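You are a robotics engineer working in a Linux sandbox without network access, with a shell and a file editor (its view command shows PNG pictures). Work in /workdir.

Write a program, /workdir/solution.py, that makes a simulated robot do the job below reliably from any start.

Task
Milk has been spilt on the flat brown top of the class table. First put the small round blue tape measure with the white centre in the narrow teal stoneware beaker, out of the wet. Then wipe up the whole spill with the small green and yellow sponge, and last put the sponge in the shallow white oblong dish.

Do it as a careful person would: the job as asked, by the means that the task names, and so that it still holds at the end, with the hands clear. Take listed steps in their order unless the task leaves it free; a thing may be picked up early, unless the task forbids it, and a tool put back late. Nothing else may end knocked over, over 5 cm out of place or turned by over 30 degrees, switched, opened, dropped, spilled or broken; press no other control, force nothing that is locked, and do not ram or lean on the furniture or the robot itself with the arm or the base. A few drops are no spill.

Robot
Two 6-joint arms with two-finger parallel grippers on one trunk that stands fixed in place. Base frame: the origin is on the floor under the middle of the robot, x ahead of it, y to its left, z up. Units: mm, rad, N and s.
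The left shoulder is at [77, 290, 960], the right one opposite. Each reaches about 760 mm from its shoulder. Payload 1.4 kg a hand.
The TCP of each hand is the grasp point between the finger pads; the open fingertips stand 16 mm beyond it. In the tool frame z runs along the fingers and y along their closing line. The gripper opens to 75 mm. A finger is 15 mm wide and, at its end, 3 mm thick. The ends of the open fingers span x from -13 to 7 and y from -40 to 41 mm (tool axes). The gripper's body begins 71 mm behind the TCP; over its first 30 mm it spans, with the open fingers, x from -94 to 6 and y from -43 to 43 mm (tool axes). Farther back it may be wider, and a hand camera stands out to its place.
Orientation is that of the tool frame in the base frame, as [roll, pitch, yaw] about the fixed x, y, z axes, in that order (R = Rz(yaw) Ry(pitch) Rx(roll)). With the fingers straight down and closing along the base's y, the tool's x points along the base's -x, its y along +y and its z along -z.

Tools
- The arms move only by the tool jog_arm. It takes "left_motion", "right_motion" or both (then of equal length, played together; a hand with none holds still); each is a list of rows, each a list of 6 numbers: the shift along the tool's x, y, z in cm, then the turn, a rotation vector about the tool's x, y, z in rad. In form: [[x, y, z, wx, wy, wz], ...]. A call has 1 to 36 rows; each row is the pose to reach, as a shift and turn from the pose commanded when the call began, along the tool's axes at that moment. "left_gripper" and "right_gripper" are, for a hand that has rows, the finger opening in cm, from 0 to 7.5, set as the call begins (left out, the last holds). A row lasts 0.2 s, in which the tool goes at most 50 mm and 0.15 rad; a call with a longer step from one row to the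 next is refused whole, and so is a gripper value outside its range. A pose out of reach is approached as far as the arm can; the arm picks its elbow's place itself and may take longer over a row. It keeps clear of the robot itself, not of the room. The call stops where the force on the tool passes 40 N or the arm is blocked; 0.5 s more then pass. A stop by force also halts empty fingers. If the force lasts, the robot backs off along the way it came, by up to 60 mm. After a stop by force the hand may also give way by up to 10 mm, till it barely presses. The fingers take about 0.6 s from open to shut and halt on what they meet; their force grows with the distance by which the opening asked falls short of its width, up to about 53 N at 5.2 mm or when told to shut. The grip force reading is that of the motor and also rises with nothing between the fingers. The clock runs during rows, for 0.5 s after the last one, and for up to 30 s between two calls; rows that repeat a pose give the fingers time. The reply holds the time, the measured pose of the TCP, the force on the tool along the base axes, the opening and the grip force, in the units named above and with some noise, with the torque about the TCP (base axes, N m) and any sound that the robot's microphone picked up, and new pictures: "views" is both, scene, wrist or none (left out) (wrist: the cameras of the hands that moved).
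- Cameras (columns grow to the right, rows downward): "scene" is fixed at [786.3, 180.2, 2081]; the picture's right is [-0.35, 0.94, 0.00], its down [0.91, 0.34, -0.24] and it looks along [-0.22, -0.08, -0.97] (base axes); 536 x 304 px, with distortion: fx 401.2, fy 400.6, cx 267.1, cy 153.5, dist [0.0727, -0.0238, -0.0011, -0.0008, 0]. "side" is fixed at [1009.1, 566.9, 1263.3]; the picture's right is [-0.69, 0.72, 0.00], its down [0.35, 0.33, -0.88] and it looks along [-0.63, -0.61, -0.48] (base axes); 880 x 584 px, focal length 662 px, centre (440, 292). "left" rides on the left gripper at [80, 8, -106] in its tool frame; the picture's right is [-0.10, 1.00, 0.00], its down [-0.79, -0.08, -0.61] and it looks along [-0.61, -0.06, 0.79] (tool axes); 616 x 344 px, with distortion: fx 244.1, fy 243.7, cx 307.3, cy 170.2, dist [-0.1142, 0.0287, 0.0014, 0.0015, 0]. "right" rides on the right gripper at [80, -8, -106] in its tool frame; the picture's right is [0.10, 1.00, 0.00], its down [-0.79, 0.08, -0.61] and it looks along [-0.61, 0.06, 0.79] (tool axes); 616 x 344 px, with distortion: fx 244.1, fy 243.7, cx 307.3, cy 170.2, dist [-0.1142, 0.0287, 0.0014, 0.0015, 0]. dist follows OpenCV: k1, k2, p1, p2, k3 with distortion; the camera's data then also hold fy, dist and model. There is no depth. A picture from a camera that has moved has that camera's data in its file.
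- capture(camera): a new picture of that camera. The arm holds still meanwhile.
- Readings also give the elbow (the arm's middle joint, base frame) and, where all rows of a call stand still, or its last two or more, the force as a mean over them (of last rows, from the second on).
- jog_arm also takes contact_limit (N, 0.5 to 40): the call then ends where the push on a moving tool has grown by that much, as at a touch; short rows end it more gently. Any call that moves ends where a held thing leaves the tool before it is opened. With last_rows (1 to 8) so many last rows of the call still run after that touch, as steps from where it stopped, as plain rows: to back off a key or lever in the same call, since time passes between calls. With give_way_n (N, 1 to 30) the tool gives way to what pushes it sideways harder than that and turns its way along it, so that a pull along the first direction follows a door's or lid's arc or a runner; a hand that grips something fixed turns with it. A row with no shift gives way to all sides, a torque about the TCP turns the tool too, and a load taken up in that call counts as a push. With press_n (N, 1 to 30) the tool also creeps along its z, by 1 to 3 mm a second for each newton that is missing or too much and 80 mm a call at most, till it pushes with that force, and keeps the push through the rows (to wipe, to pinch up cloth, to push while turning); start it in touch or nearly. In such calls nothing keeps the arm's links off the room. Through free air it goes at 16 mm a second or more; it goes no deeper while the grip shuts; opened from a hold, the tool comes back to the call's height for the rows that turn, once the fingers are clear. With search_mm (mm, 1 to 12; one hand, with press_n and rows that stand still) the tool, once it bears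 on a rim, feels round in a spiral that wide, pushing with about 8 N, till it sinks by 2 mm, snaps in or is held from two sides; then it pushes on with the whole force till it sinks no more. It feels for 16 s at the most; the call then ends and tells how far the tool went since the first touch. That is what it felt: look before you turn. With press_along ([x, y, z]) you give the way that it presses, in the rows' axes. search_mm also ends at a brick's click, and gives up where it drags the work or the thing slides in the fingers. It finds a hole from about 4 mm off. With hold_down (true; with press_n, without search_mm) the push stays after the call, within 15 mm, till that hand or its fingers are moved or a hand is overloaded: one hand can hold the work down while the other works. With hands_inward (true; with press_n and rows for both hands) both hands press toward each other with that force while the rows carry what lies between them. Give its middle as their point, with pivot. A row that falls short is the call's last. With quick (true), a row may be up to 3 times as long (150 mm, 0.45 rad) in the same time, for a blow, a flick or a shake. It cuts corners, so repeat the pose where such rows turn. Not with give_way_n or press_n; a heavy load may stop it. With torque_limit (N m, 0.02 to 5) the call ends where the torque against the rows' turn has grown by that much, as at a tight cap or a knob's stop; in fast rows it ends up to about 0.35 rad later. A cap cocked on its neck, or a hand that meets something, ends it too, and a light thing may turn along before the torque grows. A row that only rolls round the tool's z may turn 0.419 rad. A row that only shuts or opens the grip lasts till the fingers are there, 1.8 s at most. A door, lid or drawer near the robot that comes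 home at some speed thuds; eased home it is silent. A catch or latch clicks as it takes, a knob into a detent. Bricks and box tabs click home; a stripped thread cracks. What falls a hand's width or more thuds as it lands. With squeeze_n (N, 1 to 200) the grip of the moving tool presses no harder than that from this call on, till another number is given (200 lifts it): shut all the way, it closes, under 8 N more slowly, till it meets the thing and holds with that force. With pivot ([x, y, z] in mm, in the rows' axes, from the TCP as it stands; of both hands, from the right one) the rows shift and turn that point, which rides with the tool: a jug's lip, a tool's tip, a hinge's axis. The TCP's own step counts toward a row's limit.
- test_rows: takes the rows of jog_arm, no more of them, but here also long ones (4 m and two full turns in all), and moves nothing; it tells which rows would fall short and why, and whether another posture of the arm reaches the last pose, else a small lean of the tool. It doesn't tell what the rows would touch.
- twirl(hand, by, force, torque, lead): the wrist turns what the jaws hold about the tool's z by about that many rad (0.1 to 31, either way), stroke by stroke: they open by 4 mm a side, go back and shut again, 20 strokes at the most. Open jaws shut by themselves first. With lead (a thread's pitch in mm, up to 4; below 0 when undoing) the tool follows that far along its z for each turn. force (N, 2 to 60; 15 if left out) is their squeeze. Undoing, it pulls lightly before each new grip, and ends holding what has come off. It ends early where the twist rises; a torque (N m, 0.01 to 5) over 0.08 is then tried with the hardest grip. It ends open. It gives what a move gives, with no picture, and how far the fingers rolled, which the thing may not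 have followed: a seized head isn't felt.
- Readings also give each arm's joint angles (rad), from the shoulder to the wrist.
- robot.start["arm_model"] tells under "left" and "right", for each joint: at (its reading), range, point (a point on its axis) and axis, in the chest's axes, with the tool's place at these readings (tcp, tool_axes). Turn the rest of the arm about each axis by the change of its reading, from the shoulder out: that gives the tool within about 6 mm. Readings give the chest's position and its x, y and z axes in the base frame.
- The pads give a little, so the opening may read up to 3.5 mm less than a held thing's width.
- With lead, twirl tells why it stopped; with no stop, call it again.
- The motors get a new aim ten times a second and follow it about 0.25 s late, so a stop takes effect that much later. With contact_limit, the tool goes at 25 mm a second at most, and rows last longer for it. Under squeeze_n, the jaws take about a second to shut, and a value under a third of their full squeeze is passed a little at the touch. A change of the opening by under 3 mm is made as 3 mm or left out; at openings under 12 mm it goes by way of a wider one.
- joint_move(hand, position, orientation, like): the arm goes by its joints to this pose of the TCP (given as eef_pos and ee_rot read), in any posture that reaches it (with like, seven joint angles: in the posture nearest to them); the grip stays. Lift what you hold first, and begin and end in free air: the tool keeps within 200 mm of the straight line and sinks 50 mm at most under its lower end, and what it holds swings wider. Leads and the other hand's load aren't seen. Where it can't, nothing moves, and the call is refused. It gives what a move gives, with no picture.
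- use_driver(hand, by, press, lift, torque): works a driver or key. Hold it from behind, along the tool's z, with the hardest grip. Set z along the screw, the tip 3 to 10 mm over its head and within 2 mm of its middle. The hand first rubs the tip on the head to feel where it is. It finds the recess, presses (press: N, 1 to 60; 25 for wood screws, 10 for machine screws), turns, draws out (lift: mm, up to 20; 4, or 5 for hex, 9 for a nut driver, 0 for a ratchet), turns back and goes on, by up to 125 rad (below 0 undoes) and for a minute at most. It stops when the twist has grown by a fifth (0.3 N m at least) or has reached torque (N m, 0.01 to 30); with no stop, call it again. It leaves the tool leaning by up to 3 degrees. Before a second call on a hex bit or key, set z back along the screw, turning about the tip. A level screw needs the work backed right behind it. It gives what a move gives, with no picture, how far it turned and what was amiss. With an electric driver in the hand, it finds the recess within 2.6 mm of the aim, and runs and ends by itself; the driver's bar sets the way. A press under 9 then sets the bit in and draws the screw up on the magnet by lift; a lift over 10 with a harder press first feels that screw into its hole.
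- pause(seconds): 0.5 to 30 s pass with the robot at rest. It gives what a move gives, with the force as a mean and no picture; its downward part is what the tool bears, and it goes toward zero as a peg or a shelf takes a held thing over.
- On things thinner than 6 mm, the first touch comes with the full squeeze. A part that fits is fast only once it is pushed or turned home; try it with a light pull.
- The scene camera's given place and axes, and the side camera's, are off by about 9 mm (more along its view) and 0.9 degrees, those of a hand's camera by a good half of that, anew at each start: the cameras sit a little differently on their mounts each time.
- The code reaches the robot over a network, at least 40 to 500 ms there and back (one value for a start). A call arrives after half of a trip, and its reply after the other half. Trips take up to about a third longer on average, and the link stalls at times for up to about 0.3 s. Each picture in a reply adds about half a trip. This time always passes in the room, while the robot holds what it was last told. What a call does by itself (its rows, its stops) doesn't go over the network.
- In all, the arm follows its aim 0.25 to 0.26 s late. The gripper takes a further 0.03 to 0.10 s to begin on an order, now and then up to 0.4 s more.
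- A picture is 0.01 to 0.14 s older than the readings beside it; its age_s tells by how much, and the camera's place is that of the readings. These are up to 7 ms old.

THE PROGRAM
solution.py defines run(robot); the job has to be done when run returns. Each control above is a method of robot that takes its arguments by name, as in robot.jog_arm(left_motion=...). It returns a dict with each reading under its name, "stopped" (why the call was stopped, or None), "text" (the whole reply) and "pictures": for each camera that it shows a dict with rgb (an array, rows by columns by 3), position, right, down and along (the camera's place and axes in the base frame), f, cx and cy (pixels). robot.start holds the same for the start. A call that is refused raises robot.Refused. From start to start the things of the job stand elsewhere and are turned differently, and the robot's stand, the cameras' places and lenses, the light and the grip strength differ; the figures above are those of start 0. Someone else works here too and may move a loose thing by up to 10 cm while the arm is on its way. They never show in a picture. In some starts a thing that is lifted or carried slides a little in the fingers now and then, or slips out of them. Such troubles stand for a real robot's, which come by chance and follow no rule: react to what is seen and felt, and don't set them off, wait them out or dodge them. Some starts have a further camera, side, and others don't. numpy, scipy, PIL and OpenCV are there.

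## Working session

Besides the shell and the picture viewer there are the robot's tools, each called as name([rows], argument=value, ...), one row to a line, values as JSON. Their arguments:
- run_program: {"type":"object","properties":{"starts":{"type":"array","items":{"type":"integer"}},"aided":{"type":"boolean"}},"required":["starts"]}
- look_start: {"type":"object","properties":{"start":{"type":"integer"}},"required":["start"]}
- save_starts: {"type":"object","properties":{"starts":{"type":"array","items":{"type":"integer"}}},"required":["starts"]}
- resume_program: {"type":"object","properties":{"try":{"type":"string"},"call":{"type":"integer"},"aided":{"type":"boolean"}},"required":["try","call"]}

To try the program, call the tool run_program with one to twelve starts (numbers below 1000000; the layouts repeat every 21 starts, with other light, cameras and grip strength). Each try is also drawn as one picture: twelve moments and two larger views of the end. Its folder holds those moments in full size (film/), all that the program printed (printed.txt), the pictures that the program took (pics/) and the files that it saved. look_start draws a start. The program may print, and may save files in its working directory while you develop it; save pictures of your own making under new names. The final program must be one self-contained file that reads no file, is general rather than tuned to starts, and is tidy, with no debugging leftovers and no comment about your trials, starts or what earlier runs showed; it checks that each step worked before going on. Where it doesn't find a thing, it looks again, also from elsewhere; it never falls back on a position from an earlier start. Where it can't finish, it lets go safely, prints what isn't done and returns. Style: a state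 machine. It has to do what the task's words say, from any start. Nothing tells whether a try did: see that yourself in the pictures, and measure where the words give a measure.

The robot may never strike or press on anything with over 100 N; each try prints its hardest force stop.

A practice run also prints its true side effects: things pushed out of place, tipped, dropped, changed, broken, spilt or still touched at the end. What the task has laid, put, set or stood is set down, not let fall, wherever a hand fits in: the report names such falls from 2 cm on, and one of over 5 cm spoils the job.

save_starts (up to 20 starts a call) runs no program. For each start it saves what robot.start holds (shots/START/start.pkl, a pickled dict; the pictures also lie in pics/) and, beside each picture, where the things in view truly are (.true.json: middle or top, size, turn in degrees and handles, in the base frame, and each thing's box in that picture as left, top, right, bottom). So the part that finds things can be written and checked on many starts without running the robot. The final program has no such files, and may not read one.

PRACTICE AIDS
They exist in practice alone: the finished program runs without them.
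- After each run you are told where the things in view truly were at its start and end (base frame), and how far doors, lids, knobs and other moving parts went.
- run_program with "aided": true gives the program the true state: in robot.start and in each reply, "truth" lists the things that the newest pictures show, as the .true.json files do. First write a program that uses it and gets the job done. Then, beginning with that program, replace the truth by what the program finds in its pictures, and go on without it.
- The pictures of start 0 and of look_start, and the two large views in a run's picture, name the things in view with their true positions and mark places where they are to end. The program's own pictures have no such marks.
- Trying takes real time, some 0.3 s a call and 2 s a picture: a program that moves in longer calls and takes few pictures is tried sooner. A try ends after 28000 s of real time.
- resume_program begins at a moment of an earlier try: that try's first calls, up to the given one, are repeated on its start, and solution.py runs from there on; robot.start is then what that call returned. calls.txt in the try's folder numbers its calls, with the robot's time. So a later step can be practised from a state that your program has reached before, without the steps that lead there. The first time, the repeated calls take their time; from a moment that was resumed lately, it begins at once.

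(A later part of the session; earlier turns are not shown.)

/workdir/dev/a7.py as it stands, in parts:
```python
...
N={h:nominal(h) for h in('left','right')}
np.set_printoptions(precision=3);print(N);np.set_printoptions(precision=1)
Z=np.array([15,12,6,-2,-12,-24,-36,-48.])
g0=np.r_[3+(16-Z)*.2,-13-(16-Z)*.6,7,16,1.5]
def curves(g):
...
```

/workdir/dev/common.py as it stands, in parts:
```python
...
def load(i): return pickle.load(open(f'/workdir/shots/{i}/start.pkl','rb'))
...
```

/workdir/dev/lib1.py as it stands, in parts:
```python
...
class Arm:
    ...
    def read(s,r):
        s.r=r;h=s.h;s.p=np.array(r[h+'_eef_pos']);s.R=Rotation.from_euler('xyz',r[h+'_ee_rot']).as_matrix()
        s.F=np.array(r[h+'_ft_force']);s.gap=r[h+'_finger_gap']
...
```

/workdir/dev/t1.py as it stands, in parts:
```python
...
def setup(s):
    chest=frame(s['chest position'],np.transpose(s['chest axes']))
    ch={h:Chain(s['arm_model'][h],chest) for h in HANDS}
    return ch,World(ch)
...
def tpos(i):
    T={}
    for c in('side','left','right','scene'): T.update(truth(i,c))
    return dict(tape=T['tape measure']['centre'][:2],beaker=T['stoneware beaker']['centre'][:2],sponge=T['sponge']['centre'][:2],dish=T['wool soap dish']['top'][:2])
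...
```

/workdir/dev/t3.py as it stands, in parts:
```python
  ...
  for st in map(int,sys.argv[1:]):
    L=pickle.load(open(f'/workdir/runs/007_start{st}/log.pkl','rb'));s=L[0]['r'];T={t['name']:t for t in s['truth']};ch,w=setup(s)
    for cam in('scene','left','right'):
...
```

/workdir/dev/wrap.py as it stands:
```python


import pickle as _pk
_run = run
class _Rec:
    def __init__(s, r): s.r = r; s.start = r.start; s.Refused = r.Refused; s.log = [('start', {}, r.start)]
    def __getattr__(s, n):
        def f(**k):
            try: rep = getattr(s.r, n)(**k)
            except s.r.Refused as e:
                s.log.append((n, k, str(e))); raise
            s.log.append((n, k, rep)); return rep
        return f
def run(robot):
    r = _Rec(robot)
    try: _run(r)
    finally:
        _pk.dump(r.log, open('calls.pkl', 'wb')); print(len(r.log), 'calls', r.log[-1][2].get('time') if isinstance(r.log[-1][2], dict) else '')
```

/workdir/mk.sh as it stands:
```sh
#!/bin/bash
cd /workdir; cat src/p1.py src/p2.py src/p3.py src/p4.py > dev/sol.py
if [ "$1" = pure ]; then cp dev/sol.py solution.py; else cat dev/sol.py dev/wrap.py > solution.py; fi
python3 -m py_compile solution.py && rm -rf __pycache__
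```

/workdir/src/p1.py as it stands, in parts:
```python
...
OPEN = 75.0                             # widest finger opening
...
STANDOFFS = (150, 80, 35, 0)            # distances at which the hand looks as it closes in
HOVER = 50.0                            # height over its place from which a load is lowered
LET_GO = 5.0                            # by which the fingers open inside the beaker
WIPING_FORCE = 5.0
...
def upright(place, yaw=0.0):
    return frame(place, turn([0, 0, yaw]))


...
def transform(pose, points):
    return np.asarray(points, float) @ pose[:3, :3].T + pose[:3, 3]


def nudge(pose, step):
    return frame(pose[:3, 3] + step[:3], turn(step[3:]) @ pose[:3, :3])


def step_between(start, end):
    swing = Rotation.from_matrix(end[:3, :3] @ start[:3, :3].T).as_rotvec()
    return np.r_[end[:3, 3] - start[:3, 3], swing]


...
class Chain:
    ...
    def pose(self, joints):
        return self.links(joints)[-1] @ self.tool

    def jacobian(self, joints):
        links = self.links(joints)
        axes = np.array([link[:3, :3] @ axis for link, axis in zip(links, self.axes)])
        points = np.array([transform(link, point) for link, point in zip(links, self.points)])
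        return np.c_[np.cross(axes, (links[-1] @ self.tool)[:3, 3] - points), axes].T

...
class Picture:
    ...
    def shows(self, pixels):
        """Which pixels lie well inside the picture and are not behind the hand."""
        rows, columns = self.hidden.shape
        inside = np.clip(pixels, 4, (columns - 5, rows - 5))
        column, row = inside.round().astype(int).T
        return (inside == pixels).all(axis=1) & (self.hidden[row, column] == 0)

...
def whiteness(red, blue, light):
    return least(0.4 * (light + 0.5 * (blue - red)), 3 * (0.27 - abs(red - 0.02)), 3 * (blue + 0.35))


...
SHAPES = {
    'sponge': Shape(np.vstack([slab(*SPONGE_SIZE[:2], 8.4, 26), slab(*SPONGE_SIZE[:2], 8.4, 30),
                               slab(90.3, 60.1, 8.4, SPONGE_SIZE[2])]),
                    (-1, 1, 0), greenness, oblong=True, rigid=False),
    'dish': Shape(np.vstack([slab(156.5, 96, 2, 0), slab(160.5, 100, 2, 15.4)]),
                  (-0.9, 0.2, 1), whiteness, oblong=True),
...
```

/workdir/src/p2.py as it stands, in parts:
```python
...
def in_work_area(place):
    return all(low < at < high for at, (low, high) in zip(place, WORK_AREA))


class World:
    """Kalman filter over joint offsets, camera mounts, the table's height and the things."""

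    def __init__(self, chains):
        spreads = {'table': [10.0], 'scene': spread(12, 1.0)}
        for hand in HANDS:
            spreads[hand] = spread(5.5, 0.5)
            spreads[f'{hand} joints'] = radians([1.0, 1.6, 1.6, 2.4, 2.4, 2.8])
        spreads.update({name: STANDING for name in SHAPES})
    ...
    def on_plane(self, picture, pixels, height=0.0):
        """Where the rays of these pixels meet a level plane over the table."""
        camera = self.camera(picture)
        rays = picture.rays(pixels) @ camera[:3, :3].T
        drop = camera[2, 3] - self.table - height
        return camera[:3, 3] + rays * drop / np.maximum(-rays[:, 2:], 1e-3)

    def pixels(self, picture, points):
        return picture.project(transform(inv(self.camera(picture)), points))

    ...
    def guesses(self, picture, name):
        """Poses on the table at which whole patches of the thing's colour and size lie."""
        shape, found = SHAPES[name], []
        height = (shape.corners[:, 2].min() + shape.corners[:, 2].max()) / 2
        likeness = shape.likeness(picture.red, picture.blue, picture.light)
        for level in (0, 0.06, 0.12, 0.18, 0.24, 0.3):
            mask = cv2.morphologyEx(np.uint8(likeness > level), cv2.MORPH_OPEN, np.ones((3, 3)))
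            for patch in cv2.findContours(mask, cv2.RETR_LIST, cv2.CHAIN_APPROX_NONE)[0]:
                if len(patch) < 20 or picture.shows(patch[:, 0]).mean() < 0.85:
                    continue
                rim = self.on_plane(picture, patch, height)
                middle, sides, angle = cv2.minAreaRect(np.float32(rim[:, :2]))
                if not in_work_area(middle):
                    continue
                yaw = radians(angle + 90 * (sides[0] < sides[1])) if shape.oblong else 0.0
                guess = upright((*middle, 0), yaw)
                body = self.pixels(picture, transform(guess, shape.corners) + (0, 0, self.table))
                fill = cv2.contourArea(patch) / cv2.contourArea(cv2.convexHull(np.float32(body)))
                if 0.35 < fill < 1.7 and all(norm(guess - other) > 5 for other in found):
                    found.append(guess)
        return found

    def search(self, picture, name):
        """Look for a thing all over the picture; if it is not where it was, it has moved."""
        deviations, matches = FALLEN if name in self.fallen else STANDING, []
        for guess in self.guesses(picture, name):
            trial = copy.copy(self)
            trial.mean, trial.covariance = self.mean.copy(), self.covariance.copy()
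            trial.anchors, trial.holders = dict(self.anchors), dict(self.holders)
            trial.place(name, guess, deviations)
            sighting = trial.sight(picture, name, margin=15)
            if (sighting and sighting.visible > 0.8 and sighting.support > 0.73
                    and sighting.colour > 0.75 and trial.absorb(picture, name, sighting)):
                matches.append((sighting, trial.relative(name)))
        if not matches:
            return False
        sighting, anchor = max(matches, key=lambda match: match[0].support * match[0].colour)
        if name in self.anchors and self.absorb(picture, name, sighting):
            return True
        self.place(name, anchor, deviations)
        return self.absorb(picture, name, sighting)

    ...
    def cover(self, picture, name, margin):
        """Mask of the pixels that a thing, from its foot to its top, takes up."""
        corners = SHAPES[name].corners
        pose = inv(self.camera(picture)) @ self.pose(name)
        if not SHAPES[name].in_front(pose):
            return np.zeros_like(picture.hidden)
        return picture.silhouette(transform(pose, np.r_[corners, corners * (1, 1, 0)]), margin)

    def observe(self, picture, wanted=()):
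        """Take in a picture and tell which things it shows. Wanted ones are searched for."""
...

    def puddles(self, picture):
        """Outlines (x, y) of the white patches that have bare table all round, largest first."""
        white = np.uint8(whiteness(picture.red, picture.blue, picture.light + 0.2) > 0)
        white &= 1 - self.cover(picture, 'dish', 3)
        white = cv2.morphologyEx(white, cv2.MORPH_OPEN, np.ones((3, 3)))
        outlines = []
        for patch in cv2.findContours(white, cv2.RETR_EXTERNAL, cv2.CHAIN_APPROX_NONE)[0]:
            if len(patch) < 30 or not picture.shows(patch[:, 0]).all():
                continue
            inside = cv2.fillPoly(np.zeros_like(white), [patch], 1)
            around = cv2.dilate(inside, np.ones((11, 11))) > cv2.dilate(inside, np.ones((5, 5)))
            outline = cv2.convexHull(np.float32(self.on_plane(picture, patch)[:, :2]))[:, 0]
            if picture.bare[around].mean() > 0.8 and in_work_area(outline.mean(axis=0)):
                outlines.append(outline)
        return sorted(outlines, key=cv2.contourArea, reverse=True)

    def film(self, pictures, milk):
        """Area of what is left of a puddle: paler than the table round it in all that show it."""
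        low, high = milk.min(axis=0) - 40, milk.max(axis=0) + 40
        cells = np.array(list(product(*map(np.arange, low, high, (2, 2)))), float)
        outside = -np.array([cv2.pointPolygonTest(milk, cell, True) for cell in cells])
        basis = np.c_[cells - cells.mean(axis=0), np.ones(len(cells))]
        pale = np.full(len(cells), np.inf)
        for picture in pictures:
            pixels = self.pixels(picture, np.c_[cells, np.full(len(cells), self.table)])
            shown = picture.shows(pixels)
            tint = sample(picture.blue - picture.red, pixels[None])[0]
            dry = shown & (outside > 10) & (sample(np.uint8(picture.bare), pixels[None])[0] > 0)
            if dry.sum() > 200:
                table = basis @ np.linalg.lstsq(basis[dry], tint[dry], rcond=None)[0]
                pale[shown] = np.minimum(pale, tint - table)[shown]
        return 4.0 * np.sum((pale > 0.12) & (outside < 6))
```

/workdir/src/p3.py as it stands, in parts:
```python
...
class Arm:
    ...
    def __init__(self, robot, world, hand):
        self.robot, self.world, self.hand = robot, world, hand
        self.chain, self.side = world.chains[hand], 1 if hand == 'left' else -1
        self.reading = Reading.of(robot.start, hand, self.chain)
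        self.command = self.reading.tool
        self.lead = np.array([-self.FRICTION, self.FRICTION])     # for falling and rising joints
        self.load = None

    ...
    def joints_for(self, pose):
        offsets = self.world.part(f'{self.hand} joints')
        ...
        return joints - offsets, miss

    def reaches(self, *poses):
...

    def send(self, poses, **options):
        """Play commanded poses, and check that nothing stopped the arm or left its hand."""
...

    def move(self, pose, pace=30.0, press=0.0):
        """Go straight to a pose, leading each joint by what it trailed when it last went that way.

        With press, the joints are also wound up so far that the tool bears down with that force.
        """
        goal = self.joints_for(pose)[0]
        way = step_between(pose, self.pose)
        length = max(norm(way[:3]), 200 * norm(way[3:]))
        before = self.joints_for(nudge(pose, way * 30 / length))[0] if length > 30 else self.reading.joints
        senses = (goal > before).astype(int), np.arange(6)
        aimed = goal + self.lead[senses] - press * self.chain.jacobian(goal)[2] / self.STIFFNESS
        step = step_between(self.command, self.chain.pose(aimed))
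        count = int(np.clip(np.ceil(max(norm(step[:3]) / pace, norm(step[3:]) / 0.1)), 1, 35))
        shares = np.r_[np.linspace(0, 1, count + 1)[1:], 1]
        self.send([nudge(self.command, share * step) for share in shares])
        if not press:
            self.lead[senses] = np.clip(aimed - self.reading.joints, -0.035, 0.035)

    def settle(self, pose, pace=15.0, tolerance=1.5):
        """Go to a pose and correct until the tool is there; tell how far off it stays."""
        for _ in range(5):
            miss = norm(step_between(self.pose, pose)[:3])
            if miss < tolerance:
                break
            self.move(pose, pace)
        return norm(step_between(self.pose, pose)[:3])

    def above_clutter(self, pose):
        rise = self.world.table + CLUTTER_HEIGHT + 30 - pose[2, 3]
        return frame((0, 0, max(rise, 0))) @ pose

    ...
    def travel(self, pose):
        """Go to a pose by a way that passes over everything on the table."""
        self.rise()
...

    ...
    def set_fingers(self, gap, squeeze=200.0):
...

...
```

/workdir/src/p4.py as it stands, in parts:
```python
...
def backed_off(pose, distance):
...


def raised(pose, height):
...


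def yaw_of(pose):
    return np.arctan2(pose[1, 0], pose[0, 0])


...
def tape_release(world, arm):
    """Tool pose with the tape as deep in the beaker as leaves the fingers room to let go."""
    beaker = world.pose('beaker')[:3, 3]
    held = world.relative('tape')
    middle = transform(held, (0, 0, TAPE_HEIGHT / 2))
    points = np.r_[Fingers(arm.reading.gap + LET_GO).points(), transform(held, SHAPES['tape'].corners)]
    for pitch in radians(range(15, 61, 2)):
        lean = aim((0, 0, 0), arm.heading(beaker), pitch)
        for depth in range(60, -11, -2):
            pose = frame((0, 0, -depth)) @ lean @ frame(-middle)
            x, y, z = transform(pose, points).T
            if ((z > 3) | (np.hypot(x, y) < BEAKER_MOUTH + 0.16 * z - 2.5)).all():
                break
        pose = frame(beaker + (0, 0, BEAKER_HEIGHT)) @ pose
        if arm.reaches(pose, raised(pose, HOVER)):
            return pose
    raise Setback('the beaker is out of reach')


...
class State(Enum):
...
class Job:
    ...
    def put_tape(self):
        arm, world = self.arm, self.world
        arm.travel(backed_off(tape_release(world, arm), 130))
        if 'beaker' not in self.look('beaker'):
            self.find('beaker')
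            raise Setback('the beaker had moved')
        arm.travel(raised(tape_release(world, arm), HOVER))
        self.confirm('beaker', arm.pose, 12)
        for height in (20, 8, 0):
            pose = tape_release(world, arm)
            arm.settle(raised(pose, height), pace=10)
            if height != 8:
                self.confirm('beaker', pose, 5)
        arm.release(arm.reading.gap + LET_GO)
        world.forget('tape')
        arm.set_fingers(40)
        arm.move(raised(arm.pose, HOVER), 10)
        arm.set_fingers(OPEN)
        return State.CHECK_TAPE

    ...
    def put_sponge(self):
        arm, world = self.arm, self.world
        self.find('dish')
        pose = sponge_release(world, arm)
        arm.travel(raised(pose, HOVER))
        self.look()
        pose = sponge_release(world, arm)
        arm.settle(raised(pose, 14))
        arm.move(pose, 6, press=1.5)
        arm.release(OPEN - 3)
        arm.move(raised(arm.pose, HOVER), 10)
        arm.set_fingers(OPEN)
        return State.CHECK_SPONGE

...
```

```bash
cd /workdir; python3 - <<'EOF'
s=open('src/p3.py').read()
a=s.index("    def move(self");b=s.index("    def above_clutter")
s=s[:a]+'''    def move(self, pose, pace=30.0, press=0.0):
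        """Go straight to a pose, leading each joint against its friction.

        With press, the joints are also wound up so far that the tool bears down with that force.
        """
        goal = self.joints_for(pose)[0]
        way = step_between(pose, self.pose)
        length = max(norm(way[:3]), 200 * norm(way[3:]))
        if length > 30 or press:
            before = self.joints_for(nudge(pose, way * min(30 / length, 1)))[0]
            lead = np.sign(goal - before) * self.FRICTION * 0.8
        else:
            sense = np.sign(goal - self.reading.joints)
            lead = sense * np.clip(sense * self.lead, 0.5 * self.FRICTION, 0.025)
        aimed = goal + lead - press * self.chain.jacobian(goal)[2] / self.STIFFNESS
        step = step_between(self.command, self.chain.pose(aimed))
        count = int(np.clip(np.ceil(max(norm(step[:3]) / pace, norm(step[3:]) / 0.1)), 1, 33))
        shares = np.r_[np.arange(1, count), count - 0.3, count, count] / count
        self.send([nudge(self.command, share * step) for share in shares])
        self.lead = lead if press else aimed - self.reading.joints

    def settle(self, pose, pace=12.0, tolerance=1.5):
        """Go to a pose and correct until the tool is there; height counts half."""
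        for _ in range(5):
            if norm(step_between(self.pose, pose)[:3] * (1, 1, 0.5)) < tolerance:
                break
            self.move(pose, pace)

'''+s[b:]
s=s.replace("        self.lead = np.array([-self.FRICTION, self.FRICTION])     # for falling and rising joints\n","        self.lead = np.zeros(6)     # by how much the joints' commands are ahead of them\n")
s=s.replace("2, 0.55","2, 0.65")
open('src/p3.py','w').write(s)

s=open('src/p2.py').read()
a=s.index("    def puddles(self");b=s.index("    def film(")
s=s[:a]+'''    def puddles(self, picture):
        """Outlines (x, y) of broad white patches with bare table all round, largest first."""
        tint, outlines = picture.blue - picture.red, []
        milky = whiteness(picture.red, picture.blue, picture.light + 0.2)
        dish = self.cover(picture, 'dish', 0) > 0
        for patch in patches(picture, milky):
            inside = cv2.fillPoly(np.zeros_like(picture.hidden), [patch], 1)
            around = cv2.dilate(inside, np.ones((11, 11))) > cv2.dilate(inside, np.ones((5, 5)))
            outline = cv2.convexHull(np.float32(self.on_plane(picture, patch)[:, :2]))[:, 0]
            middle, sides, _ = cv2.minAreaRect(outline)
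            if (in_work_area(middle) and min(sides) > 35 and not dish[inside > 0].any()
                    and picture.shows(patch[:, 0]).all() and picture.bare[around].mean() > 0.8
                    and np.percentile(tint[inside > 0], 20) > np.median(tint[around]) + 0.2):
                outlines.append(outline)
        return sorted(outlines, key=cv2.contourArea, reverse=True)

'''+s[b:]
a=s.index("        likeness = shape.likeness(picture.red, picture.blue, picture.light)\n        for level");b=s.index("    def search(")
s=s[:a]+'''        for patch in patches(picture, shape.likeness(picture.red, picture.blue, picture.light)):
            rim = self.on_plane(picture, patch, height)
            middle, sides, angle = cv2.minAreaRect(np.float32(rim[:, :2]))
            if in_work_area(middle):
                yaw = radians(angle + 90 * (sides[0] < sides[1])) if shape.oblong else 0.0
                guess = upright((*middle, 0), yaw)
                body = self.pixels(picture, transform(guess, shape.corners) + (0, 0, self.table))
                fill = cv2.contourArea(patch) / cv2.contourArea(cv2.convexHull(np.float32(body)))
                if 0.35 < fill < 1.7 and all(norm(guess - other) > 5 for other in found):
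                    found.append(guess)
        return found

'''+s[b:]
s=s.replace('''class World:''','''def patches(picture, likeness):
    """Borders of the patches, in view as a whole, that a likeness forms at several levels."""
    for level in (0, 0.06, 0.12, 0.18, 0.24, 0.3):
        mask = cv2.morphologyEx(np.uint8(likeness > level), cv2.MORPH_OPEN, np.ones((3, 3)))
        for border in cv2.findContours(mask, cv2.RETR_LIST, cv2.CHAIN_APPROX_NONE)[0]:
            if len(border) >= 20 and picture.shows(border[:, 0]).mean() > 0.85:
                yield border


class World:''')
open('src/p2.py','w').write(s)

s=open('src/p4.py').read()
s=s.replace('''def yaw_of(''','''def hovering(pose):
    return backed_off(raised(pose, 30), 30)


def yaw_of(''')
s=s.replace("arm.reaches(pose, raised(pose, HOVER))","arm.reaches(pose, raised(pose, 20))")
s=s.replace("arm.travel(raised(tape_release(world, arm), HOVER))","arm.travel(hovering(tape_release(world, arm)))")
s=s.replace("        arm.move(raised(arm.pose, HOVER), 10)\n        arm.set_fingers(OPEN)\n        return State.CHECK_TAPE","        arm.move(raised(pose, 25), 10)\n        arm.move(backed_off(arm.pose, 60))\n        arm.set_fingers(OPEN)\n        return State.CHECK_TAPE")
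s=s.replace("arm.travel(raised(pose, HOVER))","arm.travel(hovering(pose))")
s=s.replace("arm.move(raised(arm.pose, HOVER), 10)","arm.move(hovering(arm.pose), 10)")
s=s.replace("arm.settle(raised(pose, height), pace=10)","arm.settle(raised(pose, height), pace=6)")
open('src/p4.py','w').write(s)
s=open('src/p1.py').read()
s=s.replace("HOVER = 50.0                            # height over its place from which a load is lowered\n","")
open('src/p1.py','w').write(s)
EOF
./mk.sh
cat > dev/t6.py <<'EOF'
from t3 import *
from collections import Counter
C=Counter();t=0
def rep(tag,w,p,st):
    global t
    if 'dish' not in w.anchors: C[tag,'nodish']+=1;return
    t0=time.process_time();O=w.puddles(p);t=max(t,time.process_time()-t0);d=w.pose('dish')[:2,3];hit=False
    for o in O:
        c=o.mean(0)-d+(710,100)
        if norm(c-(570,225))>60: print('false',st,tag,c.round(),np.round(cv2.minAreaRect(o)[1]))
        elif not hit: hit=True;A.setdefault(tag,[]).append(cv2.contourArea(o)/100)
    C[tag,hit]+=1
A={}
for i in range(40):
    s=load(i);ch,w=setup(s);P=[pic(s,c,ch) for c in('scene','left','right')]
    for p in P: w.observe(p,[n for n in SHAPES if n not in w.anchors])
    for n in SHAPES: C['known',n]+=n in w.anchors
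    TP=tpos(i)
    for n in w.anchors:
        if norm(w.pose(n)[:2,3]-TP[n])>30: print('WRONG',i,n,w.pose(n)[:2,3])
    for p in P: rep(p.camera,w,p,i)
for st in (1,2,3,4,5,14,15,19):
    L=pickle.load(open(f'/workdir/runs/007_start{st}/log.pkl','rb'));s=L[0]['r'];ch,w=setup(s)
    for cam in('scene','left','right'): w.observe(pic(s,cam,ch),list(SHAPES))
    for e in L[1:]:
        if not e['tag']: continue
        cam='scene' if e['tag']=='park' else e['h'];p=pic(e['r'],cam,ch);w.observe(p,['tape'] if e['tag'][0]=='t' else []);rep(e['tag'],w,p,st)
print({k:v for k,v in C.items() if k[1] is not False},t);print({k:np.percentile(v,[0,50,100]).round() for k,v in A.items()})
EOF
cd dev; python3 t6.py
```

```text
false 0 scene [ 852. -290.] [ 98. 140.]
false 0 scene [ 855. -294.] [ 95. 137.]
false 0 scene [ 853. -292.] [ 92. 131.]
false 0 left [468. -60.] [55. 41.]
false 0 left [468. -58.] [54. 39.]
false 0 right [520. -87.] [64. 39.]
false 0 right [523. -85.] [62. 38.]
false 0 right [523. -83.] [62. 36.]
false 0 right [524. -84.] [59. 35.]
false 1 scene [ 876. -296.] [100. 143.]
false 1 scene [ 868. -288.] [ 98. 139.]
false 1 scene [ 873. -303.] [ 92. 135.]
false 2 scene [ 863. -292.] [ 97. 142.]
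false 2 scene [ 864. -283.] [ 95. 140.]
false 2 scene [ 865. -290.] [ 92. 134.]
false 2 scene [ 870. -293.] [ 78. 130.]
false 2 left [475. -66.] [56. 39.]
false 2 left [475. -65.] [54. 39.]
false 2 left [475. -66.] [52. 37.]
false 3 scene [ 865. -277.] [ 98. 143.]
false 3 scene [ 872. -273.] [ 95. 140.]
false 3 scene [ 860. -277.] [ 92. 136.]
false 3 scene [ 866. -270.] [ 88. 130.]
false 4 scene [ 868. -289.] [130. 109.]
false 4 scene [ 855. -280.] [ 94. 141.]
false 4 scene [ 863. -285.] [ 91. 138.]
false 4 scene [ 855. -287.] [ 84. 131.]
false 4 left [470. -59.] [43. 57.]
false 4 left [470. -60.] [55. 42.]
false 4 right [568. -51.] [ 83. 120.]
false 4 right [559. -54.] [ 82. 117.]
false 4 right [565. -50.] [ 80. 115.]
false 4 right [564. -46.] [ 74. 109.]
false 5 scene [ 879. -276.] [101. 150.]
false 5 scene [ 884. -275.] [100. 148.]
false 5 scene [ 865. -271.] [ 97. 143.]
false 5 scene [ 885. -272.] [100. 130.]
false 5 scene [ 878. -262.] [ 88. 125.]
false 5 scene [505. -83.] [52. 35.]
false 5 left [536. -93.] [54. 42.]
false 5 left [536. -93.] [54. 40.]
false 5 left [469. -62.] [52. 44.]
false 5 left [535. -94.] [55. 39.]
false 5 left [469. -62.] [54. 41.]
false 5 left [535. -95.] [51. 39.]
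false 5 left [474. -65.] [52. 36.]
false 5 left [537. -96.] [48. 37.]
false 5 right [558. -59.] [ 86. 122.]
false 5 right [563. -61.] [ 85. 119.]
false 5 right [559. -56.] [ 81. 117.]
false 6 scene [ 867. -290.] [ 96. 145.]
false 6 scene [ 874. -284.] [ 94. 144.]
false 6 scene [ 870. -291.] [ 90. 139.]
false 6 left [474. -68.] [56. 42.]
false 6 left [473. -65.] [51. 45.]
false 6 left [474. -67.] [53. 40.]
false 6 right [564. -55.] [ 85. 122.]
false 7 scene [ 867. -292.] [ 92. 139.]
false 7 scene [ 865. -285.] [ 88. 138.]
false 7 scene [ 862. -284.] [ 87. 130.]
false 7 scene [ 862. -293.] [ 76. 126.]
false 7 right [569. -57.] [ 85. 124.]
false 7 right [569. -56.] [ 83. 119.]
false 8 left [535. -94.] [59. 46.]
false 8 left [536. -97.] [54. 45.]
false 8 left [474. -65.] [57. 44.]
false 8 left [473. -65.] [56. 44.]
false 8 left [475. -66.] [55. 41.]
false 8 left [537. -97.] [55. 41.]
false 8 left [475. -67.] [52. 40.]
false 8 left [536. -97.] [50. 39.]
false 8 left [536. -98.] [47. 38.]
false 9 scene [ 855. -301.] [102. 139.]
false 9 scene [ 855. -303.] [ 98. 137.]
false 9 scene [ 850. -307.] [ 92. 131.]
false 9 left [469. -63.] [55. 41.]
false 9 left [465. -64.] [51. 43.]
false 9 left [467. -60.] [48. 40.]
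false 9 right [517. -82.] [65. 43.]
false 9 right [517. -82.] [64. 41.]
false 9 right [519. -81.] [62. 40.]
false 9 right [516. -80.] [60. 38.]
false 9 right [521. -80.] [56. 36.]
false 10 scene [ 866. -292.] [ 98. 145.]
false 10 scene [ 877. -297.] [ 95. 139.]
false 10 scene [ 867. -293.] [ 89. 138.]
false 10 scene [ 864. -297.] [ 80. 131.]
false 10 right [536. -85.] [65. 44.]
false 10 right [536. -83.] [65. 43.]
false 10 right [533. -87.] [62. 41.]
false 10 right [536. -83.] [59. 39.]
false 10 right [535. -84.] [56. 37.]
false 10 right [534. -83.] [52. 36.]
false 11 scene [ 869. -284.] [100. 147.]
false 11 scene [ 866. -280.] [100. 146.]
false 11 scene [ 874. -273.] [ 98. 145.]
false 11 scene [ 860. -280.] [ 94. 139.]
false 11 scene [ 874. -278.] [ 91. 134.]
false 11 left [473. -65.] [56. 44.]
false 11 left [472. -65.] [56. 44.]
false 11 left [472. -64.] [55. 42.]
false 11 left [475. -65.] [54. 37.]
false 12 scene [ 859. -287.] [ 97. 141.]
false 12 scene [ 865. -274.] [ 94. 139.]
false 12 scene [ 860. -288.] [ 89. 130.]
false 12 left [469. -63.] [55. 39.]
false 12 left [470. -63.] [53. 39.]
false 12 left [470. -63.] [50. 37.]
false 13 scene [ 864. -292.] [ 98. 144.]
false 13 scene [ 866. -284.] [ 99. 137.]
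false 13 scene [ 865. -298.] [ 88. 137.]
false 13 left [463. -58.] [51. 45.]
false 13 left [531. -94.] [53. 41.]
false 13 left [531. -91.] [50. 40.]
false 13 left [469. -61.] [54. 38.]
false 13 left [469. -63.] [50. 39.]
false 13 left [531. -99.] [48. 37.]
false 13 left [532. -99.] [40. 35.]
false 13 right [529. -73.] [67. 43.]
false 13 right [529. -72.] [65. 42.]
false 13 right [525. -72.] [63. 42.]
false 13 right [528. -71.] [59. 39.]
false 13 right [525. -75.] [56. 36.]
false 15 scene [ 879. -277.] [104. 146.]
false 15 scene [ 888. -271.] [ 99. 149.]
false 15 scene [ 883. -274.] [ 94. 145.]
false 15 scene [ 891. -275.] [ 90. 137.]
false 15 scene [ 887. -283.] [126.  87.]
false 15 left [466. -65.] [57. 42.]
false 15 left [469. -63.] [51. 45.]
false 15 left [469. -66.] [50. 40.]
false 15 right [559. -44.] [125.  86.]
false 15 right [557. -45.] [123.  82.]
false 15 right [555. -46.] [ 80. 121.]
false 16 scene [482. -78.] [54. 40.]
false 16 scene [487. -72.] [51. 37.]
false 16 scene [483. -78.] [48. 36.]
false 17 left [536. -96.] [56. 45.]
false 17 left [537. -96.] [56. 45.]
false 17 left [472. -67.] [55. 43.]
false 17 left [ 539. -101.] [57. 42.]
false 17 left [471. -67.] [54. 43.]
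false 17 left [475. -68.] [54. 41.]
false 17 left [537. -98.] [53. 40.]
false 17 left [474. -65.] [49. 39.]
false 17 left [538. -99.] [49. 37.]
false 17 left [ 538. -103.] [42. 36.]
false 17 right [559. -56.] [ 86. 125.]
false 17 right [555. -59.] [ 85. 119.]
false 18 left [ 538. -100.] [61. 48.]
false 18 left [474. -65.] [47. 60.]
false 18 left [538. -99.] [57. 47.]
false 18 left [477. -68.] [58. 44.]
false 18 left [540. -98.] [55. 45.]
false 18 left [476. -67.] [56. 44.]
false 18 left [477. -69.] [53. 42.]
false 18 left [537. -98.] [53. 39.]
false 18 left [ 539. -102.] [50. 38.]
false 18 left [ 542. -100.] [42. 36.]
false 19 left [470. -68.] [42. 61.]
false 19 left [472. -69.] [59. 40.]
false 19 left [471. -71.] [58. 38.]
false 19 left [ 535. -104.] [55. 39.]
false 19 left [ 533. -107.] [47. 36.]
false 19 right [533. -77.] [65. 40.]
false 19 right [532. -79.] [62. 39.]
false 19 right [536. -74.] [60. 38.]
false 19 right [532. -75.] [60. 37.]
false 20 scene [ 882. -295.] [ 97. 142.]
false 20 scene [ 879. -292.] [ 94. 138.]
false 20 scene [ 876. -294.] [ 91. 137.]
false 20 left [473. -67.] [58. 46.]
false 20 left [473. -64.] [58. 43.]
false 20 left [475. -67.] [53. 42.]
false 20 left [539. -99.] [52. 41.]
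false 20 left [ 539. -103.] [47. 40.]
false 20 right [533. -77.] [65. 42.]
false 20 right [536. -75.] [61. 41.]
false 20 right [530. -75.] [61. 41.]
false 20 right [528. -80.] [58. 38.]
false 20 right [533. -75.] [56. 37.]
false 20 right [533. -76.] [51. 35.]
false 21 scene [ 858. -298.] [ 97. 141.]
false 21 scene [ 853. -293.] [ 92. 137.]
false 21 scene [ 854. -288.] [ 90. 135.]
false 21 scene [ 846. -296.] [ 73. 128.]
false 22 scene [ 854. -284.] [ 93. 136.]
false 22 scene [ 862. -286.] [ 91. 131.]
false 22 scene [ 855. -287.] [ 87. 131.]
false 22 scene [ 841. -286.] [ 70. 126.]
false 22 right [522. -69.] [66. 42.]
false 22 right [520. -71.] [62. 40.]
false 22 right [524. -64.] [63. 39.]
false 22 right [524. -65.] [60. 37.]
false 22 right [521. -68.] [56. 35.]
false 23 scene [ 873. -285.] [ 97. 146.]
false 23 scene [ 870. -291.] [ 96. 141.]
false 23 scene [ 878. -296.] [ 95. 134.]
false 23 scene [ 865. -297.] [ 82. 132.]
false 23 left [472. -60.] [57. 42.]
false 23 left [473. -62.] [54. 40.]
false 23 left [474. -65.] [53. 38.]
false 24 left [467. -65.] [58. 45.]
false 24 left [468. -61.] [43. 57.]
false 24 left [469. -64.] [53. 38.]
false 24 right [552. -55.] [ 83. 119.]
false 24 right [551. -56.] [ 81. 117.]
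false 25 scene [ 866. -303.] [ 98. 140.]
false 25 scene [ 849. -311.] [ 92. 137.]
false 25 right [527. -78.] [64. 44.]
false 25 right [529. -76.] [61. 43.]
false 25 right [533. -77.] [60. 41.]
false 25 right [528. -78.] [58. 41.]
false 25 right [530. -75.] [56. 39.]
false 25 right [530. -75.] [53. 37.]
false 25 right [467. -49.] [59. 36.]
false 26 right [534. -87.] [63. 40.]
false 26 right [536. -88.] [61. 39.]
false 26 right [538. -86.] [61. 38.]
false 26 right [538. -86.] [58. 36.]
false 26 right [537. -87.] [56. 36.]
false 27 scene [ 871. -289.] [ 95. 141.]
false 27 scene [ 863. -295.] [ 91. 137.]
false 27 scene [ 868. -291.] [ 87. 132.]
false 27 scene [ 869. -294.] [ 71. 122.]
false 27 left [475. -68.] [51. 38.]
false 27 right [564. -56.] [ 86. 125.]
false 27 right [558. -54.] [ 85. 119.]
false 28 scene [ 872. -280.] [ 95. 143.]
false 28 scene [ 871. -280.] [ 93. 139.]
false 28 scene [ 870. -285.] [ 87. 136.]
false 28 right [566. -58.] [ 98. 143.]
false 28 right [564. -57.] [ 83. 122.]
false 28 right [565. -51.] [ 80. 119.]
false 28 right [561. -52.] [ 80. 114.]
false 28 right [562. -52.] [ 76. 111.]
false 29 scene [ 884. -282.] [103. 152.]
false 29 scene [ 890. -279.] [142. 106.]
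false 29 scene [ 872. -280.] [101. 141.]
false 29 scene [ 876. -278.] [ 98. 137.]
false 29 scene [ 877. -277.] [ 90. 135.]
false 29 scene [508. -83.] [54. 40.]
false 29 scene [507. -78.] [54. 39.]
false 29 scene [507. -79.] [51. 37.]
false 29 scene [505. -78.] [47. 36.]
false 29 left [469. -63.] [46. 60.]
false 29 left [472. -63.] [56. 45.]
false 29 left [ 535. -100.] [49. 42.]
false 29 left [ 534. -101.] [44. 38.]
false 30 left [466. -63.] [44. 59.]
false 30 left [465. -64.] [52. 48.]
false 30 left [467. -69.] [54. 43.]
false 30 right [634. -11.] [ 36. 101.]
false 30 right [573. -46.] [74. 47.]
false 30 right [569. -49.] [75. 45.]
false 30 right [565. -49.] [70. 44.]
false 30 right [568. -48.] [68. 41.]
false 30 right [570. -47.] [63. 40.]
false 30 right [574. -45.] [62. 38.]
false 31 scene [ 877. -293.] [ 97. 140.]
false 31 scene [ 873. -290.] [ 93. 137.]
false 31 scene [ 875. -293.] [ 91. 136.]
false 31 scene [ 875. -291.] [ 81. 133.]
false 31 right [554. -61.] [ 87. 123.]
false 31 right [557. -58.] [ 83. 120.]
false 32 scene [ 871. -279.] [ 98. 143.]
false 32 scene [ 874. -289.] [ 94. 140.]
false 32 scene [ 874. -291.] [ 89. 134.]
false 32 scene [ 867. -283.] [ 87. 126.]
false 32 left [476. -67.] [55. 42.]
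false 32 left [474. -66.] [54. 42.]
false 32 left [474. -66.] [51. 40.]
false 32 right [553. -56.] [ 85. 122.]
false 32 right [556. -60.] [ 83. 119.]
false 32 right [560. -54.] [ 82. 116.]
false 33 scene [ 879. -291.] [ 98. 148.]
false 33 scene [ 872. -288.] [ 96. 144.]
false 33 scene [ 884. -288.] [ 93. 141.]
false 33 scene [ 876. -292.] [127.  91.]
false 34 scene [ 905. -281.] [107. 149.]
false 34 scene [ 902. -276.] [147. 105.]
false 34 scene [ 902. -277.] [139. 101.]
false 34 scene [ 898. -276.] [ 95. 145.]
false 34 scene [ 898. -276.] [134.  91.]
false 34 scene [ 898. -278.] [126.  83.]
false 34 scene [516. -74.] [58. 39.]
false 34 scene [515. -76.] [54. 36.]
false 34 left [538. -95.] [59. 45.]
false 34 left [472. -67.] [57. 43.]
false 34 left [537. -96.] [56. 41.]
false 34 left [537. -98.] [55. 41.]
false 34 left [475. -69.] [56. 40.]
false 34 left [475. -67.] [55. 38.]
false 34 left [538. -99.] [50. 40.]
false 34 left [ 539. -101.] [48. 36.]
false 35 scene [511. -78.] [53. 37.]
false 35 left [469. -64.] [56. 44.]
false 35 left [472. -66.] [55. 40.]
false 35 left [472. -66.] [54. 40.]
false 36 scene [492. -71.] [54. 41.]
false 36 scene [488. -73.] [51. 36.]
false 36 scene [487. -73.] [48. 35.]
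false 38 scene [ 882. -268.] [101. 150.]
false 38 scene [ 877. -273.] [103. 141.]
false 38 scene [ 883. -268.] [ 98. 142.]
false 38 scene [ 879. -279.] [101. 127.]
false 38 scene [ 882. -269.] [ 87. 127.]
false 38 left [539. -94.] [57. 50.]
false 38 left [471. -64.] [58. 51.]
false 38 left [539. -98.] [57. 49.]
false 38 left [472. -65.] [56. 45.]
false 38 left [537. -98.] [54. 44.]
false 38 left [535. -99.] [51. 44.]
false 38 left [ 541. -100.] [47. 40.]
false 38 right [561. -56.] [ 83. 121.]
false 38 right [559. -50.] [ 82. 116.]
false 38 right [569. -45.] [ 78. 116.]
false 39 scene [ 893. -279.] [106. 154.]
false 39 scene [ 889. -272.] [103. 154.]
false 39 scene [ 897. -278.] [100. 149.]
false 39 scene [ 892. -271.] [ 97. 149.]
false 39 scene [ 896. -274.] [ 91. 143.]
false 39 scene [510. -81.] [58. 37.]
false 39 scene [513. -79.] [55. 36.]
false 39 left [536. -95.] [56. 47.]
false 39 left [536. -95.] [57. 45.]
false 39 left [473. -63.] [57. 45.]
false 39 left [538. -95.] [56. 44.]
false 39 left [476. -65.] [56. 43.]
false 39 left [474. -69.] [55. 41.]
false 39 left [536. -96.] [52. 41.]
false 39 left [537. -97.] [47. 39.]
false 1 s_hi [ 521. -257.] [49. 41.]
false 1 s_hi [ 521. -255.] [36. 47.]
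false 1 s_hi [ 523. -255.] [36. 44.]
false 1 w [648. 207.] [101. 289.]
false 1 w [642. 214.] [ 92. 274.]
false 1 park [ 869. -300.] [111. 130.]
false 1 park [ 863. -297.] [ 98. 140.]
false 1 park [ 864. -302.] [ 86. 135.]
false 2 t_hi [532. -65.] [67. 39.]
false 2 t_hi [531. -67.] [65. 38.]
false 2 t_hi [532. -65.] [64. 37.]
false 2 w [630. 207.] [ 86. 271.]
false 2 park [ 873. -290.] [ 98. 144.]
false 2 park [ 871. -287.] [ 96. 142.]
false 2 park [ 862. -285.] [ 91. 135.]
false 2 park [ 865. -297.] [ 79. 131.]
false 3 t_hi [534. -63.] [66. 37.]
false 3 w [643. 206.] [105. 319.]
false 3 w [642. 206.] [ 90. 298.]
false 3 park [ 869. -276.] [ 99. 143.]
false 3 park [ 877. -273.] [ 95. 140.]
false 3 park [ 866. -274.] [ 92. 136.]
false 3 park [ 868. -270.] [ 89. 130.]
false 4 t_hi [535. -65.] [70. 39.]
false 4 t_hi [533. -65.] [67. 38.]
false 4 t_hi [533. -66.] [65. 38.]
false 4 t_hi [534. -63.] [61. 36.]
false 4 park [ 863. -291.] [131. 109.]
false 4 park [ 854. -285.] [ 96. 140.]
false 4 park [ 857. -287.] [ 91. 138.]
false 4 park [ 852. -294.] [ 85. 128.]
false 5 t_hi [537. -65.] [67. 37.]
false 5 t_hi [539. -64.] [63. 37.]
false 5 w [628. 206.] [ 91. 288.]
false 5 park [ 876. -276.] [101. 150.]
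false 5 park [ 877. -274.] [100. 148.]
false 5 park [ 868. -274.] [100. 138.]
false 5 park [ 884. -276.] [100. 130.]
false 5 park [ 879. -271.] [ 92. 119.]
false 5 park [504. -81.] [52. 35.]
false 14 t_hi [532. -64.] [71. 39.]
false 14 t_hi [532. -63.] [68. 38.]
false 14 t_hi [530. -64.] [66. 37.]
false 14 t_hi [533. -62.] [62. 36.]
false 14 w [646. 206.] [ 93. 279.]
false 15 t_hi [534. -66.] [62. 38.]
false 15 park [ 893. -271.] [143. 106.]
false 15 park [ 896. -268.] [ 99. 149.]
false 15 park [ 891. -270.] [ 94. 145.]
false 15 park [ 898. -271.] [ 91. 139.]
false 15 park [ 891. -279.] [125.  87.]
{('known', 'sponge'): 40, ('known', 'dish'): 40, ('known', 'beaker'): 30, ('known', 'tape'): 40, ('scene', True): 38, ('right', True): 34, ('left', True): 19, ('t_hi', True): 2, ('b_far', True): 5, ('b_pre', True): 7, ('s_far', True): 8, ('w', True): 8, ('park', True): 8} 0.07147940000000119
{'scene': array([50., 57., 61.]), 'right': array([45., 60., 65.]), 'left': array([50., 58., 61.]), 't_hi': array([57., 58., 59.]), 'b_far': array([55., 58., 59.]), 'b_pre': array([52., 55., 58.]), 's_far': array([55., 56., 58.]), 'w': array([ 56., 194., 229.]), 'park': array([55., 56., 59.])}
```

```bash
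cd /workdir; python3 - <<'EOF'
s=open('src/p2.py').read()
s=s.replace("""                outlines.append(outline)
""","""                core = cv2.erode(inside, np.ones((5, 5))) > 0
                DBG.append((np.ptp(np.percentile(picture.light[core], (15, 85))), np.ptp(np.percentile(tint[core], (15, 85))), outline))
                outlines.append(outline)
""")
open('dev/p2x.py','w').write(s+"\nDBG=[]\n")
EOF
cat src/p1.py dev/p2x.py > dev/sol.py
python3 - <<'EOF'
s=open('/workdir/dev/t6.py').read()
a=s.index("    for o in O:");b=s.index("    C[tag,hit]")
s=s[:a]+'''    for u,v,o in DBG:
        c=o.mean(0)-d+(710,100);A.setdefault((p.camera=='scene','spill' if norm(c-(570,225))<60 and cv2.contourArea(o)<7000 else 'yarn' if c[0]>800 else 'other'),[]).append((u,v))
    DBG.clear()
'''+s[b:]
s=s[:s.index("print({k:v for")]+"np.set_printoptions(precision=3)\nfor k,v in A.items(): print(k,len(v),np.percentile(v,[0,10,50,90,100],axis=0).T.ravel())\n"
open('/workdir/dev/t7.py','w').write(s)
EOF
cd dev; python3 t7.py | tail -12
```

```text
(True, 'yarn') 135 [0.091 0.114 0.16  0.191 0.238 0.014 0.019 0.032 0.053 0.086]
(True, 'spill') 238 [0.002 0.023 0.026 0.031 0.102 0.001 0.004 0.007 0.011 0.023]
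(False, 'other') 241 [0.017 0.071 0.161 0.26  0.591 0.007 0.015 0.048 0.137 0.295]
(False, 'spill') 447 [0.018 0.023 0.027 0.032 0.041 0.003 0.005 0.008 0.014 0.029]
(True, 'other') 17 [0.029 0.047 0.072 0.111 0.119 0.016 0.025 0.057 0.087 0.114]
```

```bash
cd /workdir; python3 - <<'EOF'
s=open('src/p2.py').read()
a=s.index("    def puddles(self");b=s.index("    def film(")
s=s[:a]+'''    def puddles(self, picture):
        """Outlines (x, y) of broad, evenly white patches on bare table, the largest first."""
        dish, outlines = self.cover(picture, 'dish', 0) > 0, []
        for patch in patches(picture, whiteness(picture.red, picture.blue, picture.light + 0.2)):
            inside = cv2.fillPoly(np.zeros_like(picture.hidden), [patch], 1)
            core = cv2.erode(inside, np.ones((5, 5))) > 0
            around = cv2.dilate(inside, np.ones((11, 11))) > cv2.dilate(inside, np.ones((5, 5)))
            outline = cv2.convexHull(np.float32(self.on_plane(picture, patch)[:, :2]))[:, 0]
            middle, sides, _ = cv2.minAreaRect(outline)
            if (in_work_area(middle) and min(sides) > 40 and picture.shows(patch[:, 0]).all()
                    and core.any() and not dish[core].any() and picture.bare[around].mean() > 0.8
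                    and np.ptp(np.percentile(picture.light[core], (15, 85))) < 0.06
                    and np.median(picture.red[around]) > np.median(picture.red[core]) + 0.08):
                outlines.append(outline)
        return sorted(outlines, key=cv2.contourArea, reverse=True)

'''+s[b:]
open('src/p2.py','w').write(s)
EOF
./mk.sh; cd dev; python3 t6.py | tail -12 | cut -c1-600
```

```text
false 1 scene [509.  75.] [ 78. 128.]
false 38 left [539. -94.] [57. 50.]
false 38 left [539. -98.] [57. 49.]
false 38 left [537. -98.] [54. 44.]
false 38 left [535. -99.] [51. 44.]
false 1 park [512.  85.] [ 77. 128.]
{('known', 'sponge'): 40, ('known', 'dish'): 40, ('known', 'beaker'): 30, ('known', 'tape'): 40, ('scene', True): 37, ('right', True): 34, ('left', True): 19, ('t_hi', True): 2, ('b_far', True): 5, ('b_pre', True): 7, ('s_far', True): 8, ('park', True): 8, ('w', True): 5} 0.08147895999999832
{'scene': array([52., 57., 61.]), 'right': array([45., 60., 65.]), 'left': array([50., 58., 61.]), 't_hi': array([57., 58., 59.]), 'b_far': array([55., 58., 59.]), 'b_pre': array([52., 55., 58.]), 's_far': array([55., 56., 58.]), 'park': array([55., 56., 59.]), 'w': array([54., 55., 56.])}
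```

run_program(starts=[2], aided=true)

```text
start 2: the program ran to its end; ended at 207 s after 112 calls; force stops 0; side effects: sponge was laid on the spill, not wiped over it; sponge was let fall 2 cm into its place; picture: runs/011_start2/film.png
truly, at the start (base frame, mm): tape measure middle [416.0, -160.0, 748.0], turned -4.0 degrees; stoneware beaker middle [650.0, -50.0, 783.0], turned 0.0 degrees; sponge middle [510.0, 70.0, 756.0]; wool soap dish top [710.0, 100.0, 746.0], turned 0.0 degrees; cotton reel middle [479.0, -67.0, 763.0], turned -25.0 degrees; punch needle pack middle [552.0, -211.0, 752.0], turned -35.0 degrees
truly, at the end (base frame, mm): tape measure middle [649.0, -50.0, 759.0], turned 0.0 degrees; stoneware beaker middle [650.0, -50.0, 783.0], turned 0.0 degrees; sponge middle [506.0, 87.0, 756.0]; wool soap dish top [710.0, 100.0, 746.0], turned 0.0 degrees; punch needle pack middle [552.0, -211.0, 752.0], turned -35.0 degrees; cotton reel middle [479.0, -67.0, 763.0], turned -25.0 degrees; yarn ball middle [699.0, -285.0, 780.0], turned -15.0 degrees; yarn ball middle [674.0, -175.0, 780.0], turned 10.0 degrees; marker pen middle [585.0, -73.0, 749.0], turned -60.0 degrees
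truly, parts that move: straw mobile turns from -90 (shut) to 90 (open) degrees: 0 at the start, 0 to 0 on the way, 0 at the end
PICK_SPONGE: the sponge is no longer where it was
PICK_SPONGE: the sponge is no longer where it was
PICK_SPONGE: the sponge is no longer where it was
PICK_SPONGE: the sponge is no longer where it was
PICK_SPONGE: the sponge is no longer where it was
WIPE: there is no room to wipe
WIPE: there is no room to wipe
WIPE: there is no room to wipe
WIPE: there is no room to wipe
WIPE: there is no room to wipe
WIPE: there is no room to wipe
WIPE: there is no room to wipe
WIPE: there is no room to wipe
WIPE: there is no room to wipe
Not done: the milk is not wiped up.
Not done: the sponge is not in the dish.
113 calls 206.5
```

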